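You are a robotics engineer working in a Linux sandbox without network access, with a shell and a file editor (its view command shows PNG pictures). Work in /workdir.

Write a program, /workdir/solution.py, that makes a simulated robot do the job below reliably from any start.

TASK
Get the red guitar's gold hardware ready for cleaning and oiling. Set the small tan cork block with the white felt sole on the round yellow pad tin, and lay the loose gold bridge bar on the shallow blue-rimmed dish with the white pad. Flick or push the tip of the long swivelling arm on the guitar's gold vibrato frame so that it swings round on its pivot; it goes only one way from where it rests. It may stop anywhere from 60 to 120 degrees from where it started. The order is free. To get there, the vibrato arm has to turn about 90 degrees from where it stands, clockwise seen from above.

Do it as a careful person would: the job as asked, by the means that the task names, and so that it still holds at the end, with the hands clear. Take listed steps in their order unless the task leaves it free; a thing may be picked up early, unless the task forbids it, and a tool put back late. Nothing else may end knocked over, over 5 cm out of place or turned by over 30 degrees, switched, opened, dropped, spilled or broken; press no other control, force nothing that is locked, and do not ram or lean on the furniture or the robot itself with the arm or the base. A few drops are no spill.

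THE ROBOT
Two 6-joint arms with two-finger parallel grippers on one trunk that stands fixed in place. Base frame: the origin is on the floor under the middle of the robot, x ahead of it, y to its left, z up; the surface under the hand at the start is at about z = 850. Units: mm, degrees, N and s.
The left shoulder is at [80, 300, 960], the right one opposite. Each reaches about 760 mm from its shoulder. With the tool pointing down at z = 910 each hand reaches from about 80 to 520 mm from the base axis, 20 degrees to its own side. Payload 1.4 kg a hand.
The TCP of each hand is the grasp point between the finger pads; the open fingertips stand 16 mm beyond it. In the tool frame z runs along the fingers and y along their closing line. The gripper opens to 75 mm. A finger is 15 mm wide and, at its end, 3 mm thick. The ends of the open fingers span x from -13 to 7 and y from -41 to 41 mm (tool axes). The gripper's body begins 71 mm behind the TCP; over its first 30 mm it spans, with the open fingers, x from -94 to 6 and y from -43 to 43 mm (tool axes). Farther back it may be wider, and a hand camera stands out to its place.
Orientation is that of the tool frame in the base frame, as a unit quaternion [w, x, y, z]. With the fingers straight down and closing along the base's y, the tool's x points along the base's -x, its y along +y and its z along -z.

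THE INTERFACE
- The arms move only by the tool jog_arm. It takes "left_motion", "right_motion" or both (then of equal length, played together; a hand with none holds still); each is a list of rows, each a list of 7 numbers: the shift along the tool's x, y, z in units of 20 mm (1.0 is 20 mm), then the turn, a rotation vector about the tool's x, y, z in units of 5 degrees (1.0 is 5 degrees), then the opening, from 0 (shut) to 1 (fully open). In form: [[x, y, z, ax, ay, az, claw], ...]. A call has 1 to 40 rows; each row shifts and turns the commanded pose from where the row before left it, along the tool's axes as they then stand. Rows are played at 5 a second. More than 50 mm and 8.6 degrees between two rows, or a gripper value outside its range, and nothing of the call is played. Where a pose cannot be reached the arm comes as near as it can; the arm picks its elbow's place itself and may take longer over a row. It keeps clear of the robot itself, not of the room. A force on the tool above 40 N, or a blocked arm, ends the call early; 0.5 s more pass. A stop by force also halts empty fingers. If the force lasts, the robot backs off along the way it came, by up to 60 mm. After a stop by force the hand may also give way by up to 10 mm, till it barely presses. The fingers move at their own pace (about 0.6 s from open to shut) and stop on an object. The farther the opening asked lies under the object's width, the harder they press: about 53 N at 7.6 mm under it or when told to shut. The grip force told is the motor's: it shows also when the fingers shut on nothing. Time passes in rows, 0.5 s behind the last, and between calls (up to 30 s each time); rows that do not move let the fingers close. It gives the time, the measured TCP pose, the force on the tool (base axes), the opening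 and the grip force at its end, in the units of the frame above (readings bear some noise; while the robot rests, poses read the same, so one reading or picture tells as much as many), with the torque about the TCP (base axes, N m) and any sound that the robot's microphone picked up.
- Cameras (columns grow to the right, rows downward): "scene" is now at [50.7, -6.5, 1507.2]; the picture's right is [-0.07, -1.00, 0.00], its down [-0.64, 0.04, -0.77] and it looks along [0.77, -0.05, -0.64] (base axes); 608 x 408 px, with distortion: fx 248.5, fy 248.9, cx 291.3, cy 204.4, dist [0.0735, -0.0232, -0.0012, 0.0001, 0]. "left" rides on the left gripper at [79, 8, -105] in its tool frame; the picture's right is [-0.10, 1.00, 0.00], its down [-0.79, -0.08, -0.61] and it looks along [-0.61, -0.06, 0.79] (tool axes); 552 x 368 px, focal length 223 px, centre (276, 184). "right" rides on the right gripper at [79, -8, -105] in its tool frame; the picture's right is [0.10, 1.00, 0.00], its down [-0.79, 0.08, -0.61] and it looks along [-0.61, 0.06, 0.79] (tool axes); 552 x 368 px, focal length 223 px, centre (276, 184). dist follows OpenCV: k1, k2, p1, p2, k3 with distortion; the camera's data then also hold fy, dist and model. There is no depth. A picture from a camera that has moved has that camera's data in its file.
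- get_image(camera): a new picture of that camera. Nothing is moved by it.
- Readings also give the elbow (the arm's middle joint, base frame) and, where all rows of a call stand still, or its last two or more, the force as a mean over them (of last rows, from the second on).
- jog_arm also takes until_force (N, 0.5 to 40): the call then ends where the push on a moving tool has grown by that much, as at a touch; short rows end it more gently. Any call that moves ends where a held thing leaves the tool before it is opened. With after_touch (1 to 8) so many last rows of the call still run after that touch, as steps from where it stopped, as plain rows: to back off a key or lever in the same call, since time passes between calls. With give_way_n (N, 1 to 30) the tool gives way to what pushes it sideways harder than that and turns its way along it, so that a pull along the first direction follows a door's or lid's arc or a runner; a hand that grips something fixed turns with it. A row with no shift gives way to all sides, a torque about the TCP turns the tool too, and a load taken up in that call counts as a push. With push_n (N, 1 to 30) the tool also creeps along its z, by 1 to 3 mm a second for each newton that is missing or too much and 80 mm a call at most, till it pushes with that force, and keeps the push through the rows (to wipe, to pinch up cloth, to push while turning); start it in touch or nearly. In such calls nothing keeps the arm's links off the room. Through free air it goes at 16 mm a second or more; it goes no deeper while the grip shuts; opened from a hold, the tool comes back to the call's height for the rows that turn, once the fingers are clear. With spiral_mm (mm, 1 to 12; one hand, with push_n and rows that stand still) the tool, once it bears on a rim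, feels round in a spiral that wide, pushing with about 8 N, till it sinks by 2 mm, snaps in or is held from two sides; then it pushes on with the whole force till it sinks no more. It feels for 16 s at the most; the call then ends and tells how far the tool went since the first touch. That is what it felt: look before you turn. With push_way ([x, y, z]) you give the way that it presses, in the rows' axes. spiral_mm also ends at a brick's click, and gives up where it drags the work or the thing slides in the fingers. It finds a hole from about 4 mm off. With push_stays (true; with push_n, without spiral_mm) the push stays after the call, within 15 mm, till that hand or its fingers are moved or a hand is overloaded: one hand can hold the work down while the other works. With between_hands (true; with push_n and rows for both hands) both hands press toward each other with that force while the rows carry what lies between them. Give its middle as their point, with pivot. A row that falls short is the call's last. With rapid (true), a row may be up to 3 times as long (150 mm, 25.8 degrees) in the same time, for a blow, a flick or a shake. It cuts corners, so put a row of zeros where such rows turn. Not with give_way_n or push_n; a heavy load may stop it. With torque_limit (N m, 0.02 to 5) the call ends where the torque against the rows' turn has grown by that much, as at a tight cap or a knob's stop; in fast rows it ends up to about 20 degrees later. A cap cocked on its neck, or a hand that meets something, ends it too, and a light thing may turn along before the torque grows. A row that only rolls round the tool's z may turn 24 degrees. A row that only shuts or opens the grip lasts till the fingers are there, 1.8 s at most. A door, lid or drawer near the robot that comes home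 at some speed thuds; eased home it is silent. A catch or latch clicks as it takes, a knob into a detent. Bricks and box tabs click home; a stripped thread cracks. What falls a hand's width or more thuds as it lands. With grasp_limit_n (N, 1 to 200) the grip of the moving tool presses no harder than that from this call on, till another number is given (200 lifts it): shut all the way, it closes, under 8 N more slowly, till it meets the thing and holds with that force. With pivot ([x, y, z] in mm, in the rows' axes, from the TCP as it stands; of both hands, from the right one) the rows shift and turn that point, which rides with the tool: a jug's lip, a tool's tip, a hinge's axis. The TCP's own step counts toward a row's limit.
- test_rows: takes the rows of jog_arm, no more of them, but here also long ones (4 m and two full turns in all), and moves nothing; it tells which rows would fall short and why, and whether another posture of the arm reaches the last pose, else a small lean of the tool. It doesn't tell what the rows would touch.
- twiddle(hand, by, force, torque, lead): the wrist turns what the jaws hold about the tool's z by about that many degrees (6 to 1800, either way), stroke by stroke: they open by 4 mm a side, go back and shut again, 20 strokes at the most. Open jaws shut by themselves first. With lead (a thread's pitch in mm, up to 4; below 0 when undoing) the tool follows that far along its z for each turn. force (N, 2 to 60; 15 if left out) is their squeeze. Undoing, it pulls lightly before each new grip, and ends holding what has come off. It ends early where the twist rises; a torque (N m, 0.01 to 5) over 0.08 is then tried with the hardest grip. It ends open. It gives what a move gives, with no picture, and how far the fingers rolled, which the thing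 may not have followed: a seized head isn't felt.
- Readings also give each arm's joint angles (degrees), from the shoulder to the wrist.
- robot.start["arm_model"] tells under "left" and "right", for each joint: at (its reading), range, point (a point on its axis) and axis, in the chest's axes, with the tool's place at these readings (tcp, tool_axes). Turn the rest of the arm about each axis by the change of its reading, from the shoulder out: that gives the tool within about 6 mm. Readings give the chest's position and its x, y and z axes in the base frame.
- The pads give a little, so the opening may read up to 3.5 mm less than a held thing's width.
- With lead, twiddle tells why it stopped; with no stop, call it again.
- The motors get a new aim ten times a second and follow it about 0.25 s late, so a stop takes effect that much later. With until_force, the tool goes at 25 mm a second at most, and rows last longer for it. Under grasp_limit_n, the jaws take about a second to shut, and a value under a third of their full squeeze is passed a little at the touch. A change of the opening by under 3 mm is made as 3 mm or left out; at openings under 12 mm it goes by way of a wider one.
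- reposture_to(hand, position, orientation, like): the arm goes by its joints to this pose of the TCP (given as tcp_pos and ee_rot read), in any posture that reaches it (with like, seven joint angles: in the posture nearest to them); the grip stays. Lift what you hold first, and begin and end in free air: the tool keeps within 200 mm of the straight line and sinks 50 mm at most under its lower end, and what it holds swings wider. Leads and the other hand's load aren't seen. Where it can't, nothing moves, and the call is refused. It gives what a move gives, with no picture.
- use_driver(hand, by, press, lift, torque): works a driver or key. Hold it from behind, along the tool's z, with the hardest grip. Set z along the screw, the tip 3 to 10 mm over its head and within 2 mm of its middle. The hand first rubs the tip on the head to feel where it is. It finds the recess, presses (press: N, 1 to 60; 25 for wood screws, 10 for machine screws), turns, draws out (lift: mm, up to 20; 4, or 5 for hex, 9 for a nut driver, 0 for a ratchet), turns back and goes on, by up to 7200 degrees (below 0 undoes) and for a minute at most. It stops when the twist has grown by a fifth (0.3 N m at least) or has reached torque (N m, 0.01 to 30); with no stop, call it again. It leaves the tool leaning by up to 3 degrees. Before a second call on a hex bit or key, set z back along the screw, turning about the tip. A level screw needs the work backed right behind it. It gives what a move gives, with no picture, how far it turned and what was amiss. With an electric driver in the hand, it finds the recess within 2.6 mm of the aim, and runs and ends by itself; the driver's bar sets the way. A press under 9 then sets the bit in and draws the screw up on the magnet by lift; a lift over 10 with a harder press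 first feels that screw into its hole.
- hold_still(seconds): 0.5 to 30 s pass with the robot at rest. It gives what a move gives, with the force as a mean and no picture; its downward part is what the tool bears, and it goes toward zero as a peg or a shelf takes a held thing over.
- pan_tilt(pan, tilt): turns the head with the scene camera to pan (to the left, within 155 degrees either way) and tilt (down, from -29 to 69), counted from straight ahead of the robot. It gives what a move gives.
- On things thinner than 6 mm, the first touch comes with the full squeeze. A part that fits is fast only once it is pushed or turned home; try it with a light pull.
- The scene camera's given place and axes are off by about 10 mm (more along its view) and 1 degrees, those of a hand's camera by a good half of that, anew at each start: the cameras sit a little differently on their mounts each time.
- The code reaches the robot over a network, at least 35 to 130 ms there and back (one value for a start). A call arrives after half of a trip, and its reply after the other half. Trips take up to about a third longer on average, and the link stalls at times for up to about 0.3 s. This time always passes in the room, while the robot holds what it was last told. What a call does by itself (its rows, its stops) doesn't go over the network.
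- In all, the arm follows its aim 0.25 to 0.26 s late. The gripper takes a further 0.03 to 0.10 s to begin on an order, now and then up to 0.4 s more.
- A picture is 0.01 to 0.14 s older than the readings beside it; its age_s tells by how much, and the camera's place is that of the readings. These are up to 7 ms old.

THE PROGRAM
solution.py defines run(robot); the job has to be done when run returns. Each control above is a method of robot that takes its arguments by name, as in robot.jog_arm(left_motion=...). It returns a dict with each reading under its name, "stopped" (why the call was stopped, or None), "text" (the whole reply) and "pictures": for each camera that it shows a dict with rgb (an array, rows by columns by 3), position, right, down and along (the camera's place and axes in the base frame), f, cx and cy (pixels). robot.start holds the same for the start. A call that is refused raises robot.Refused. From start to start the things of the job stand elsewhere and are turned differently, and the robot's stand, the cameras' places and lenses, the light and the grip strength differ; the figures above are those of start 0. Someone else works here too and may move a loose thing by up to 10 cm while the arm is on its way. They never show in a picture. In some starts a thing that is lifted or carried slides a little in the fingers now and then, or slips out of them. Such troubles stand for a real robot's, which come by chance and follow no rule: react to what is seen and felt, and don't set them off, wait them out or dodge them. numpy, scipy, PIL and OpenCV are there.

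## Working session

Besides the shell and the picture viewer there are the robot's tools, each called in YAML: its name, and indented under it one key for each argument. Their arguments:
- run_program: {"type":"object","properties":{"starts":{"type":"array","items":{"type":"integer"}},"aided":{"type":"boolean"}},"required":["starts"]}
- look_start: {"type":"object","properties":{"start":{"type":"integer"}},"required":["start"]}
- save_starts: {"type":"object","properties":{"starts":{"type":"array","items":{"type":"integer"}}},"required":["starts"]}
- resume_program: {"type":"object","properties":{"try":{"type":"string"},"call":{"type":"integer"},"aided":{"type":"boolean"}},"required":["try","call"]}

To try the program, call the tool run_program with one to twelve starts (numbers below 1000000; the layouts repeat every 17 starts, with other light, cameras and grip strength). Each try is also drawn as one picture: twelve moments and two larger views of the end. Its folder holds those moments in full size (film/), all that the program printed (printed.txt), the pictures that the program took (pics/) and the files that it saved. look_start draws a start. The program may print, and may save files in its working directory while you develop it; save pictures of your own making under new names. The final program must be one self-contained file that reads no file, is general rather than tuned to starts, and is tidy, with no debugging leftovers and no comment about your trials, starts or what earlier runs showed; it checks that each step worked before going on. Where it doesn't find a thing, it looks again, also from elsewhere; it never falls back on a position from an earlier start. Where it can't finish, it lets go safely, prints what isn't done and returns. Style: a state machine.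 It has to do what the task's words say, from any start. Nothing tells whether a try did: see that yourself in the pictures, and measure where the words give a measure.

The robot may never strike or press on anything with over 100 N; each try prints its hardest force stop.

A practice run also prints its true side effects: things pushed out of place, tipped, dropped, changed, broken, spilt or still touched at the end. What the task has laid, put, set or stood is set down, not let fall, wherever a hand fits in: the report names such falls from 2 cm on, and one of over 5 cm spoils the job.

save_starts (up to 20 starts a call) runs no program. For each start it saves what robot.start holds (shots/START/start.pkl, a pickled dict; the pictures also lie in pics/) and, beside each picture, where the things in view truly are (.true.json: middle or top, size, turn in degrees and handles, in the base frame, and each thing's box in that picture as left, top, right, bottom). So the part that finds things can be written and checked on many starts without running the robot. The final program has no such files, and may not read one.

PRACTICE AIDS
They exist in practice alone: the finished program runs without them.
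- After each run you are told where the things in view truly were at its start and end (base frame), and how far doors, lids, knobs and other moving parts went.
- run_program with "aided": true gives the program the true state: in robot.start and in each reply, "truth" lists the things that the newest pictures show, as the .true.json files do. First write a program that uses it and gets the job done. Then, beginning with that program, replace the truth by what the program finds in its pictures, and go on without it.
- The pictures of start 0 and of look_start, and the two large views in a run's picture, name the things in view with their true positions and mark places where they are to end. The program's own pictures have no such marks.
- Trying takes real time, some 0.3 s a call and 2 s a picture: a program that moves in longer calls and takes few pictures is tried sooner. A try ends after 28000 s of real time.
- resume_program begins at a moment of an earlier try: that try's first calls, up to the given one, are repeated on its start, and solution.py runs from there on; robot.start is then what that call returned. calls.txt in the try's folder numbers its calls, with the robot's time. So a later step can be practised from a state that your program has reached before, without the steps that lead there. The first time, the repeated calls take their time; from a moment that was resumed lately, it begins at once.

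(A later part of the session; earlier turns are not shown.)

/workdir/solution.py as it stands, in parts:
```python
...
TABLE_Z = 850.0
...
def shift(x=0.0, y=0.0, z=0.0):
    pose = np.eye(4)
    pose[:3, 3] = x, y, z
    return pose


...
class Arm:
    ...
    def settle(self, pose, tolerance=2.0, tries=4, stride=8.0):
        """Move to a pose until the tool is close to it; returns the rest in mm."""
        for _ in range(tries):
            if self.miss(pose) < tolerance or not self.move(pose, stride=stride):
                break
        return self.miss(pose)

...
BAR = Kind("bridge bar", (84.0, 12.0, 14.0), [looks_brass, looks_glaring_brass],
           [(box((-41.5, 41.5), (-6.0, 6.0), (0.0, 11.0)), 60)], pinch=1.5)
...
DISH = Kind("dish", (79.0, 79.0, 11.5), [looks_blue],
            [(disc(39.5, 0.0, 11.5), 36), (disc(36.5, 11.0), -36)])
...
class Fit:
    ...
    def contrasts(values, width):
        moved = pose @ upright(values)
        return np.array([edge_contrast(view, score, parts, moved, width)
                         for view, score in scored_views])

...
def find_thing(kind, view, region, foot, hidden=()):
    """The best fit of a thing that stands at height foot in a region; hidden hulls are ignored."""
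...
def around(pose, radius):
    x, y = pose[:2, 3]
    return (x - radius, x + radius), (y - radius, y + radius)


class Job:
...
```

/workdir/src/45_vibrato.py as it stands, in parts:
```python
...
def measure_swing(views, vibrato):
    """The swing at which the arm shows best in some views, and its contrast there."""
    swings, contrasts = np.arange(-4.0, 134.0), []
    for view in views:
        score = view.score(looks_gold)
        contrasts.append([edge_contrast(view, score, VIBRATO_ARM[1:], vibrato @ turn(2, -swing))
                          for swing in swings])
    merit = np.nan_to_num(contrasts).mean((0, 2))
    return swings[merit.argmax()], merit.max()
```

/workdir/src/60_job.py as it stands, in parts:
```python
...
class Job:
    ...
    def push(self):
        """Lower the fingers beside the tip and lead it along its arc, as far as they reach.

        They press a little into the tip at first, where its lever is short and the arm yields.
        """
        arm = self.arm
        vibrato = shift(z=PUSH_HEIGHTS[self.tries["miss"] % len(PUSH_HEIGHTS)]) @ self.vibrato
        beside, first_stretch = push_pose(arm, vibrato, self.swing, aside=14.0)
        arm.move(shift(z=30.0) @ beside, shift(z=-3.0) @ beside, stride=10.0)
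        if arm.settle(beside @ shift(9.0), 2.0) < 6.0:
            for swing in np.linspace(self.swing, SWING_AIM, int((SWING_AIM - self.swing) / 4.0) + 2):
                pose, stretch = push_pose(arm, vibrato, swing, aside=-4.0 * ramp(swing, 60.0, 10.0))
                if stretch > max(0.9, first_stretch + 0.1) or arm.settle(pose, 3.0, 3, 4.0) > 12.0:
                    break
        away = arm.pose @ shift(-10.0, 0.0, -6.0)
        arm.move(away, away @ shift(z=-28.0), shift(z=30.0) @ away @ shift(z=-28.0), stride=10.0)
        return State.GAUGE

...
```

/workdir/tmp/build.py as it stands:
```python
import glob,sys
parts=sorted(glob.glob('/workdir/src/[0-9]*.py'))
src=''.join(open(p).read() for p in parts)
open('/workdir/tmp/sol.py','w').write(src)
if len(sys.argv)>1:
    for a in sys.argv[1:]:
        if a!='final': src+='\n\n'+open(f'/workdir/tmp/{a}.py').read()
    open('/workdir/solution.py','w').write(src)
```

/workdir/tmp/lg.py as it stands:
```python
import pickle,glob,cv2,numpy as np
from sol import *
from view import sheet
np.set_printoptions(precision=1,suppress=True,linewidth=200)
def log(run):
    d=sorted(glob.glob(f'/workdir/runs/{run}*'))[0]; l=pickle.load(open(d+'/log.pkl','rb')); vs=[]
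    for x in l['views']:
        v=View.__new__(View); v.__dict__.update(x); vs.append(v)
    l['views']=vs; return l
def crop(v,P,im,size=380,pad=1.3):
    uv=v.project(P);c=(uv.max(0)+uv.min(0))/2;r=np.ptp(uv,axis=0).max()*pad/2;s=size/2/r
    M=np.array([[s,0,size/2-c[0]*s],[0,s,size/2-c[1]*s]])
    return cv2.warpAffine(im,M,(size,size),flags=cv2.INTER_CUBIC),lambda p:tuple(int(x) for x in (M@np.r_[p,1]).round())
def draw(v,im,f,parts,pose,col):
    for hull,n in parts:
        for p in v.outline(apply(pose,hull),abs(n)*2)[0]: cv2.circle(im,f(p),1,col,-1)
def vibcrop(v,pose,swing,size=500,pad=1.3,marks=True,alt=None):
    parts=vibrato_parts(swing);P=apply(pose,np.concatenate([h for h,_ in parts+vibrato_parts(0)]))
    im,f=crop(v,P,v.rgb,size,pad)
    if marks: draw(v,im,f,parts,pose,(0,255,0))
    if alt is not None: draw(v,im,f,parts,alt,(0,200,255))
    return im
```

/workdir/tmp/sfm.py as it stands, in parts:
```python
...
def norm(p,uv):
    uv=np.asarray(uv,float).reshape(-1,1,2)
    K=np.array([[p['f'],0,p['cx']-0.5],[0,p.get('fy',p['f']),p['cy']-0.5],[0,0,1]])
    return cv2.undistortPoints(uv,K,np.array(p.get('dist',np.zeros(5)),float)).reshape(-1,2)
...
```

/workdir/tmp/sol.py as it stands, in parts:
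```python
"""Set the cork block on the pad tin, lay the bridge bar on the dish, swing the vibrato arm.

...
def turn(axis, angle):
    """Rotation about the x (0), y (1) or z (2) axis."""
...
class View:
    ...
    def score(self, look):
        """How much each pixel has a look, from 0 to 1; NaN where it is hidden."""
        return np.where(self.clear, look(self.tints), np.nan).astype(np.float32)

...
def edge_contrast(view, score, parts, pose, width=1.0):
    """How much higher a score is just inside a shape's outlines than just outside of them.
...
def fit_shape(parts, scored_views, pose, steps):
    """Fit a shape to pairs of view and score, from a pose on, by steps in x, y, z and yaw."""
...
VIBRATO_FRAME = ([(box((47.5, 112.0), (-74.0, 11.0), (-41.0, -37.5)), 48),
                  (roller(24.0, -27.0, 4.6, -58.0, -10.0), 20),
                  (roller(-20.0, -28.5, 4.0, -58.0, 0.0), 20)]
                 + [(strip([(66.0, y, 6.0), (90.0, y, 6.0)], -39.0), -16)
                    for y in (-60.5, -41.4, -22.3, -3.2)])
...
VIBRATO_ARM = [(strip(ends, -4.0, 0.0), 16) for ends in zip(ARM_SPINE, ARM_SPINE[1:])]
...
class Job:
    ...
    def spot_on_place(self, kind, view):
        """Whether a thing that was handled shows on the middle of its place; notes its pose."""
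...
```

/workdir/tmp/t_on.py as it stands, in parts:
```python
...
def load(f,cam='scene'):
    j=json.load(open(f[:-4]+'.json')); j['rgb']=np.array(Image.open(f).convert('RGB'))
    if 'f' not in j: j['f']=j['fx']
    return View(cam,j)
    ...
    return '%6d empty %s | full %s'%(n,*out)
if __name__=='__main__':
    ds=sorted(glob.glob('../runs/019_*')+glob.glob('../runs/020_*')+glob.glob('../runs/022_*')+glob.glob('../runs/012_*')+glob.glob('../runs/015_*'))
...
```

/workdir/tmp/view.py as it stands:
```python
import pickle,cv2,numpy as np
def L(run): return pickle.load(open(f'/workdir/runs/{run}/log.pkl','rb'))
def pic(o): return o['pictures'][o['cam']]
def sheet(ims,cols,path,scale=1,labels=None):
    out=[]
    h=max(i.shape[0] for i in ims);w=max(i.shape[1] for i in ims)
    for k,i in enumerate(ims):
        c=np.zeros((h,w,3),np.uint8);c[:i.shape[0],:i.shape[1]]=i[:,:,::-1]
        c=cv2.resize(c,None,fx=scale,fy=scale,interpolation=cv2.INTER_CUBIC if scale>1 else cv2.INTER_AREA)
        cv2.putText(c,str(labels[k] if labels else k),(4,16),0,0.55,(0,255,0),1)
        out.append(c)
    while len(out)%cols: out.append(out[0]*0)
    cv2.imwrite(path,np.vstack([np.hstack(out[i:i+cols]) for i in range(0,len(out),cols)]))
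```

View /workdir/tmp/s1.png

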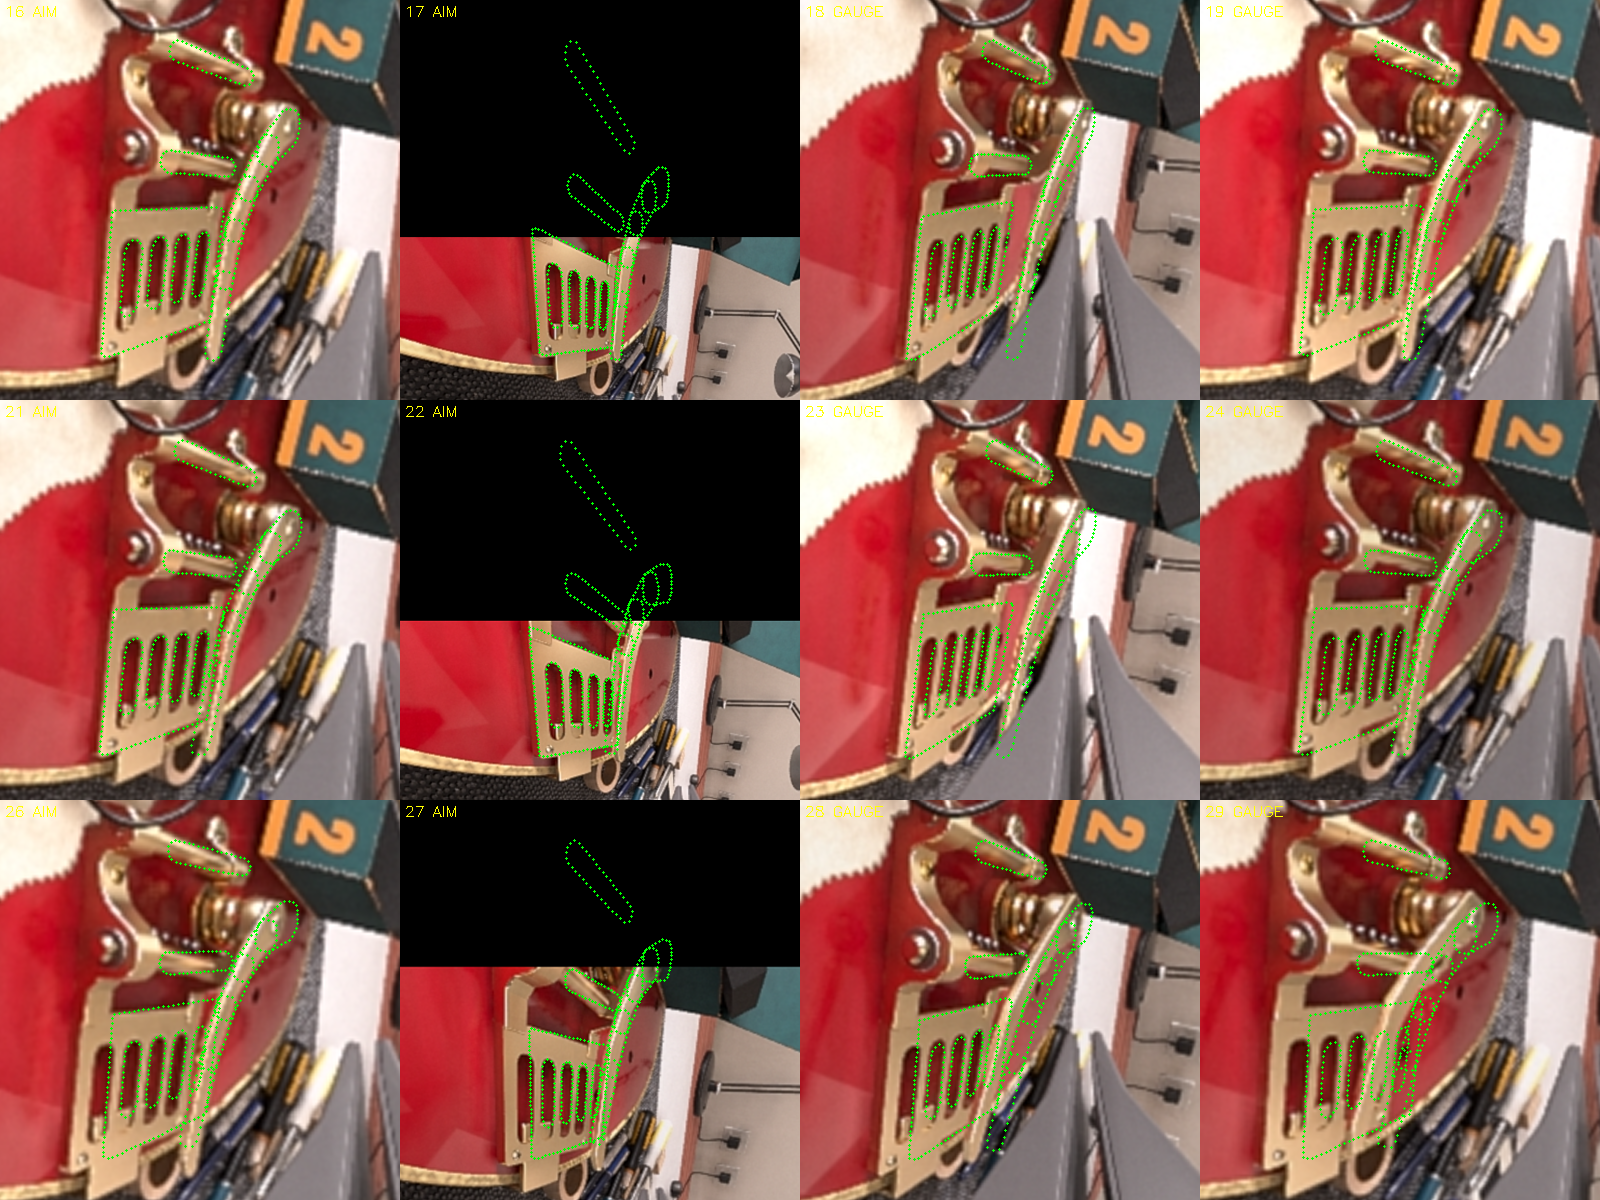

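```bash
cd /workdir/tmp; cat > t_sw.py <<'E'
from lg import *
import os
from multiprocessing import Pool
def curve(view,score,pose):
    return np.array([edge_contrast(view, score, VIBRATO_ARM[1:], pose @ turn(2, -s)) for s in np.arange(-4.0,134.0)])
def ms(views,vib,mode):
    cs=[];sh=[]
    for v in views:
        sc=v.score(looks_gold); pose=vib
        if mode:
            pose=fit_shape(VIBRATO_FRAME,[(v,sc)],vib,mode).pose; sh.append(np.linalg.norm((pose-vib)[:3,3]))
        cs.append(curve(v,sc,pose))
    m=np.nan_to_num(cs).mean((0,2)); return m.argmax()-4,m.max(),max(sh or [0])
def one(d):
    try: l=log(os.path.basename(d))
    except Exception as e: return ''
    out=[];grp=[]
    for v in l['views']+[None]:
        if v is not None and getattr(v,'state','')=='GAUGE': grp.append(v); continue
        if grp:
            g=grp[:2]; t=[x['now'] for w in g for x in (w.truth or []) if x['name']=='vibrato arm']
            r=[ms(g,g[0].vib,m) for m in (None,(2,2,0,0),(1.5,1.5,1.5,0))]
            out.append('%-14s true %5s '%(os.path.basename(d),t[0] if t else '?')+' | '.join('%3d c%.2f d%.0f'%x for x in r)+' vib %s'%g[0].vib[:3,3]); grp=[]
    return '\n'.join(out)
if __name__=='__main__':
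    ds=[os.path.dirname(f) for f in sorted(glob.glob('../runs/0[12]*/log.pkl'))]
    with Pool(4) as p: print('\n'.join(x for x in p.map(one,ds) if x))
E
OMP_NUM_THREADS=1 python3 t_sw.py 2>&1 | tail -70
```

```text
010_start1     true  16.0  16 c0.22 d0 |  16 c0.28 d4 |  17 c0.28 d4 vib [855.4 107.5 938.9]
010_start1     true  82.9  85 c0.21 d0 |  83 c0.20 d3 |  83 c0.21 d4 vib [854.6 107.7 939.9]
010_start2     true  23.6  20 c0.22 d0 |  22 c0.24 d5 |  23 c0.24 d3 vib [855.7   5.7 936.9]
010_start2     true  58.9  59 c0.31 d0 |  61 c0.31 d6 |  60 c0.31 d4 vib [856.7   7.6 935.5]
010_start2     true  81.2  84 c0.16 d0 |  84 c0.16 d2 |  84 c0.15 d3 vib [855.    6.7 937.2]
010_start4     true  84.1  85 c0.25 d0 |  86 c0.31 d6 |  86 c0.31 d4 vib [855.9 208.8 936.5]
011_start1     true  83.3  85 c0.21 d0 |  86 c0.20 d5 |  84 c0.21 d3 vib [855.9 108.4 937. ]
011_start11    true  82.4  85 c0.19 d0 |  82 c0.20 d5 |  83 c0.22 d4 vib [855.3 106.7 935.9]
011_start2     true  61.5  61 c0.35 d0 |  63 c0.35 d4 |  63 c0.33 d3 vib [855.7   5.6 936. ]
011_start2     true  80.6  83 c0.15 d0 |  83 c0.16 d3 |  83 c0.15 d3 vib [854.4   7.5 937.8]
011_start5     true  61.2  61 c0.31 d0 |  63 c0.31 d4 |  62 c0.32 d2 vib [856.    7.2 937.9]
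011_start5     true  82.7  84 c0.14 d0 |  84 c0.17 d4 |  85 c0.16 d4 vib [856.6   8.3 937.9]
012_start10    true     ?  32 c0.20 d0 |  33 c0.23 d5 |  33 c0.24 d4 vib [854.5   6.  934.9]
012_start10    true     ?  66 c0.31 d0 |  67 c0.34 d7 |  67 c0.35 d4 vib [853.4   7.8 934.8]
012_start10    true     ?  84 c0.15 d0 |  81 c0.15 d6 |  84 c0.15 d5 vib [853.1  10.1 936.1]
012_start6     true     ?  62 c0.36 d0 |  63 c0.36 d6 |  63 c0.37 d3 vib [857.3   6.8 933.6]
012_start6     true     ?  84 c0.18 d0 |  83 c0.17 d4 |  83 c0.17 d3 vib [854.9   8.  934.8]
012_start7     true     ?  61 c0.32 d0 |  62 c0.31 d6 |  61 c0.31 d3 vib [856.8   7.2 938.6]
012_start7     true     ?  83 c0.15 d0 |  83 c0.14 d4 |  80 c0.13 d5 vib [855.4   7.8 939.9]
012_start9     true     ?  87 c0.29 d0 |  87 c0.34 d4 |  87 c0.34 d3 vib [853.7 208.9 936.1]
015_start116   true     ?   0 c0.40 d0 |  -1 c0.40 d3 |  -1 c0.40 d3 vib [854.5 108.  936.2]
015_start116   true     ?   1 c0.40 d0 |   0 c0.40 d3 |   1 c0.40 d4 vib [854.7 108.4 936. ]
015_start116   true     ?  85 c0.22 d0 |  83 c0.23 d3 |  83 c0.21 d4 vib [855.3 108.1 936.1]
015_start12    true     ?   2 c0.40 d0 |   2 c0.41 d3 |   3 c0.39 d3 vib [854.6 107.8 936.6]
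015_start12    true     ?  85 c0.20 d0 |  83 c0.18 d3 |  83 c0.18 d3 vib [854.5 108.1 937. ]
015_start13    true     ?  66 c0.36 d0 |  67 c0.37 d4 |  66 c0.36 d2 vib [853.8   6.6 936.2]
015_start13    true     ?  83 c0.19 d0 |  83 c0.16 d3 |  83 c0.17 d4 vib [851.6   7.8 938.9]
015_start14    true     ?   1 c0.39 d0 |   0 c0.43 d3 |   1 c0.43 d3 vib [855.5 106.7 935.1]
015_start14    true     ?   3 c0.39 d0 |   1 c0.42 d4 |   1 c0.41 d3 vib [855.6 106.3 934.6]
015_start14    true     ?  24 c0.35 d0 |  22 c0.36 d4 |  22 c0.35 d4 vib [853.3 106.5 936.2]
015_start14    true     ?  84 c0.19 d0 |  84 c0.18 d4 |  85 c0.18 d4 vib [853.7 106.3 935.8]
015_start15    true     ?  86 c0.26 d0 |  86 c0.32 d4 |  86 c0.33 d4 vib [854.  211.4 939.4]
015_start16    true     ?   2 c0.33 d0 |   2 c0.36 d3 |   3 c0.36 d4 vib [852.  109.5 936.8]
015_start16    true     ?   2 c0.31 d0 |   2 c0.36 d4 |   3 c0.37 d5 vib [853.  108.8 936.2]
015_start16    true     ?   3 c0.31 d0 |   3 c0.37 d4 |   5 c0.38 d7 vib [853.1 108.8 936.1]
015_start16    true     ?  83 c0.20 d0 |  83 c0.22 d3 |  83 c0.22 d3 vib [852.6 109.4 936.4]
016_start12    true  83.7  86 c0.20 d0 |  87 c0.19 d3 |  86 c0.18 d3 vib [855.1 108.1 935.2]
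016_start14    true   2.7   2 c0.39 d0 |   2 c0.41 d3 |   2 c0.39 d3 vib [854.8 106.2 936. ]
016_start14    true  23.4  25 c0.33 d0 |  23 c0.34 d3 |  23 c0.34 d4 vib [856.1 105.9 935.2]
016_start16    true   2.6   2 c0.31 d0 |   2 c0.39 d4 |   3 c0.38 d4 vib [853.1 111.1 937.6]
016_start16    true  83.4  86 c0.20 d0 |  86 c0.22 d3 |  85 c0.20 d4 vib [853.1 110.9 937.4]
017_start102   true  59.3  60 c0.35 d0 |  61 c0.33 d5 |  60 c0.33 d5 vib [855.2   6.8 933.9]
017_start102   true  81.4  86 c0.21 d0 |  84 c0.19 d3 |  84 c0.18 d4 vib [855.1   7.4 933.5]
017_start103   true  81.5  84 c0.24 d0 |  82 c0.23 d4 |  82 c0.22 d3 vib [855.8 107.9 934. ]
017_start105   true  82.8  85 c0.26 d0 |  84 c0.25 d3 |  84 c0.25 d3 vib [853.5 105.  935.6]
017_start116   true  82.7  85 c0.23 d0 |  83 c0.23 d4 |  83 c0.22 d5 vib [853.8 108.1 936.8]
017_start14    true  82.1  85 c0.19 d0 |  85 c0.19 d3 |  85 c0.20 d3 vib [855.3 106.8 936.6]
017_start16    true  81.3  84 c0.22 d0 |  84 c0.20 d4 |  84 c0.21 d3 vib [852.3 110.2 938.4]
018_start119   true  60.4  61 c0.32 d0 |  63 c0.31 d4 |  62 c0.31 d3 vib [853.8   9.2 934.2]
018_start119   true  80.4  84 c0.21 d0 |  82 c0.20 d4 |  82 c0.20 d5 vib [853.7   9.2 934.6]
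018_start122   true  81.0  84 c0.23 d0 |  84 c0.23 d3 |  84 c0.23 d3 vib [856.  104.6 936.2]
023_start1024  true   0.0   6 c0.31 d0 |   0 c0.34 d7 |   0 c0.34 d5 vib [858.7 207.5 935.4]
023_start1024  true   0.1  14 c0.17 d0 |   1 c0.28 d9 |   0 c0.33 d5 vib [857.  208.2 936.6]
023_start1024  true  15.4  30 c0.28 d0 |  28 c0.27 d3 |  28 c0.28 d3 vib [873.2 205.9 934.9]
023_start1024  true  80.5  84 c0.10 d0 |  83 c0.10 d4 |  82 c0.10 d6 vib [876.1 201.5 934.5]
023_start50318 true  84.0  86 c0.23 d0 |  86 c0.24 d4 |  86 c0.24 d4 vib [857.3 208.7 938.5]
```

```bash
cd /workdir/tmp && python3 - <<'E'
def edit(p,pairs):
    s=open(p).read()
    for a,b in pairs:
        assert s.count(a)==1,(a,s.count(a))
        s=s.replace(a,b)
    open(p,'w').write(s)
edit('/workdir/src/45_vibrato.py',[('''    """The swing at which the arm shows best in some views, and its contrast there."""
''','''    """The swing at which the arm shows best in some views, and its contrast there.

    The frame is aligned to each view first, so that the joints' play does not read as swing.
    """
'''),('''        contrasts.append([edge_contrast(view, score, VIBRATO_ARM[1:], vibrato @ turn(2, -swing))
''','''        frame = fit_shape(VIBRATO_FRAME, [(view, score)], vibrato, (1.5, 1.5, 1.5, 0)).pose
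        contrasts.append([edge_contrast(view, score, VIBRATO_ARM[1:], frame @ turn(2, -swing))
''')])
edit('/workdir/src/60_job.py',[('arm.settle(beside @ shift(9.0), 2.0) < 6.0','arm.settle(beside @ shift(9.0), 2.0, tries=7) < 6.0')])
E
python3 build.py final; cd ..; cp solution.py tmp/final_v2.py; md5sum solution.py; diff tmp/final_v1.py solution.py; grep -c -i -e hook -e pickle -e "open(" -e truth solution.py; python3 -c "
import ast;ast.parse(open('solution.py').read())
L=list(range(17));print([17*(5000+211*i)+l for i,l in enumerate([4,12,14,15,7,0,8,16,2,9,1,3,5,6,10,11,13])])"
```

```text
7f1e0f9c13f01d9526886a4e6644db16  solution.py
835c835,838
<     """The swing at which the arm shows best in some views, and its contrast there."""
---
>     """The swing at which the arm shows best in some views, and its contrast there.
> 
>     The frame is aligned to each view first, so that the joints' play does not read as swing.
>     """
839c842,843
<         contrasts.append([edge_contrast(view, score, VIBRATO_ARM[1:], vibrato @ turn(2, -swing))
---
>         frame = fit_shape(VIBRATO_FRAME, [(view, score)], vibrato, (1.5, 1.5, 1.5, 0)).pose
>         contrasts.append([edge_contrast(view, score, VIBRATO_ARM[1:], frame @ turn(2, -swing))
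1009a1014
> LEAST_ON_PLACE = {BLOCK: 0.5, BAR: 0.12}    # little is needed where no lookalike can lie
1074,1076c1079,1097
<     def spot(self, kind, view):
<         """Find a thing anywhere on the bench, and rather not where a decoy lies."""
<         if not self.find(kind, view, BENCH):
---
>     def spot(self, kind, view, least_visible=0.3):
>         """Find a thing anywhere on the bench; a decoy gets one more chance if nothing else shows."""
>         if not self.find(kind, view, BENCH, (), least_visible):
>             return False
>         failures = sum(gap(self.things[kind], pose) < 20.0 for pose in self.decoys[kind])
>         hidden = [apply(pose, kind.hull) for pose in self.decoys[kind]]
>         if failures and not self.find(kind, view, BENCH, hidden, least_visible) and failures > 1:
>             del self.things[kind]
>         return kind in self.things
> 
>     def spot_on_place(self, kind, view):
>         """Whether a thing that was handled shows on the middle of its place; notes its pose."""
>         base = PLACES.get(kind)
>         if base not in self.things or not self.tries[kind]:
>             return False
>         at = self.things[base]
>         hidden = self.hulls(*LOOKALIKES.get(kind, ()))
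>         fit = find_thing(kind, view, around(at, 25.0), TABLE_Z + base.size[2], hidden)
>         if fit.contrast < LEAST_ON_PLACE[kind] or fit.visible < 0.8 or gap(fit.pose, at) >= CENTRED:
1078,1079c1099
<         if any(gap(self.things[kind], pose) < 20.0 for pose in self.decoys[kind]):
<             self.find(kind, view, BENCH, [apply(pose, kind.hull) for pose in self.decoys[kind]])
---
>         self.things[kind] = fit.pose
1176c1196
<                 if covered or self.spot(kind, view):
---
>                 if covered or self.spot_on_place(kind, view) or self.spot(kind, view):
1185c1205
<         """Look for what the head did not find with the hands' cameras."""
---
>         """Look for what the head did not find with the hands' cameras; failing that, retry decoys."""
1196,1199c1216,1222
<             if all([kind in self.things or self.find(kind, view, BENCH, least_visible=0.8)
<                     for kind in KINDS]) and self.vibrato is not None:
<                 break
<         return State.CHOOSE
---
>             found = [kind in self.things or self.spot(kind, view, 0.8) for kind in KINDS]
>             if all(found) and self.vibrato is not None:
>                 return State.CHOOSE
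>         doubted = [kind for kind in KINDS if kind not in self.things and self.decoys[kind]]
>         for kind in doubted:
>             self.decoys[kind].clear()
>         return State.SURVEY if doubted else State.CHOOSE
1253c1276
<         if arm.settle(beside @ shift(9.0), 2.0) < 6.0:
---
>         if arm.settle(beside @ shift(9.0), 2.0, tries=7) < 6.0:
2
[85004, 88599, 92188, 95776, 99355, 102935, 106530, 110125, 113698, 117292, 120871, 124460, 128049, 131637, 135228, 138816, 142405]
```

```bash
cd /workdir/tmp; grep -n -i -e hook -e pickle -e "open(" -e truth ../solution.py | cut -c1-110; cat > t_on2.py <<'E'
from t_on import *
d='../runs/022_start50318/pics/'
j=Job.__new__(Job); j.tries=Counter({BAR:1})
v=load(d+'108_scene.png'); dish=find_thing(DISH,v,around(shift(445,413),35),TABLE_Z).pose
for n in ('108','114','129','154','176','181','186','212'):
    j.things={DISH:dish}; print(n,j.spot_on_place(BAR,load(d+n+'_scene.png')),end='; ')
E
python3 t_on2.py
```

```text
977:        overlap, pitch, hook = np.array([23.0, 26.0, 7.0]) - stretch * np.array([9.0, 14.0, 14.0])
978:        pose = aimed(tip, outward + hook, pitch, 90.0) @ shift(-10.0 - aside, 0.0, overlap - FINGERTIP)
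108 False; 114 False; 129 False; 154 True; 176 True; 181 True; 186 True; 212 True; 
```

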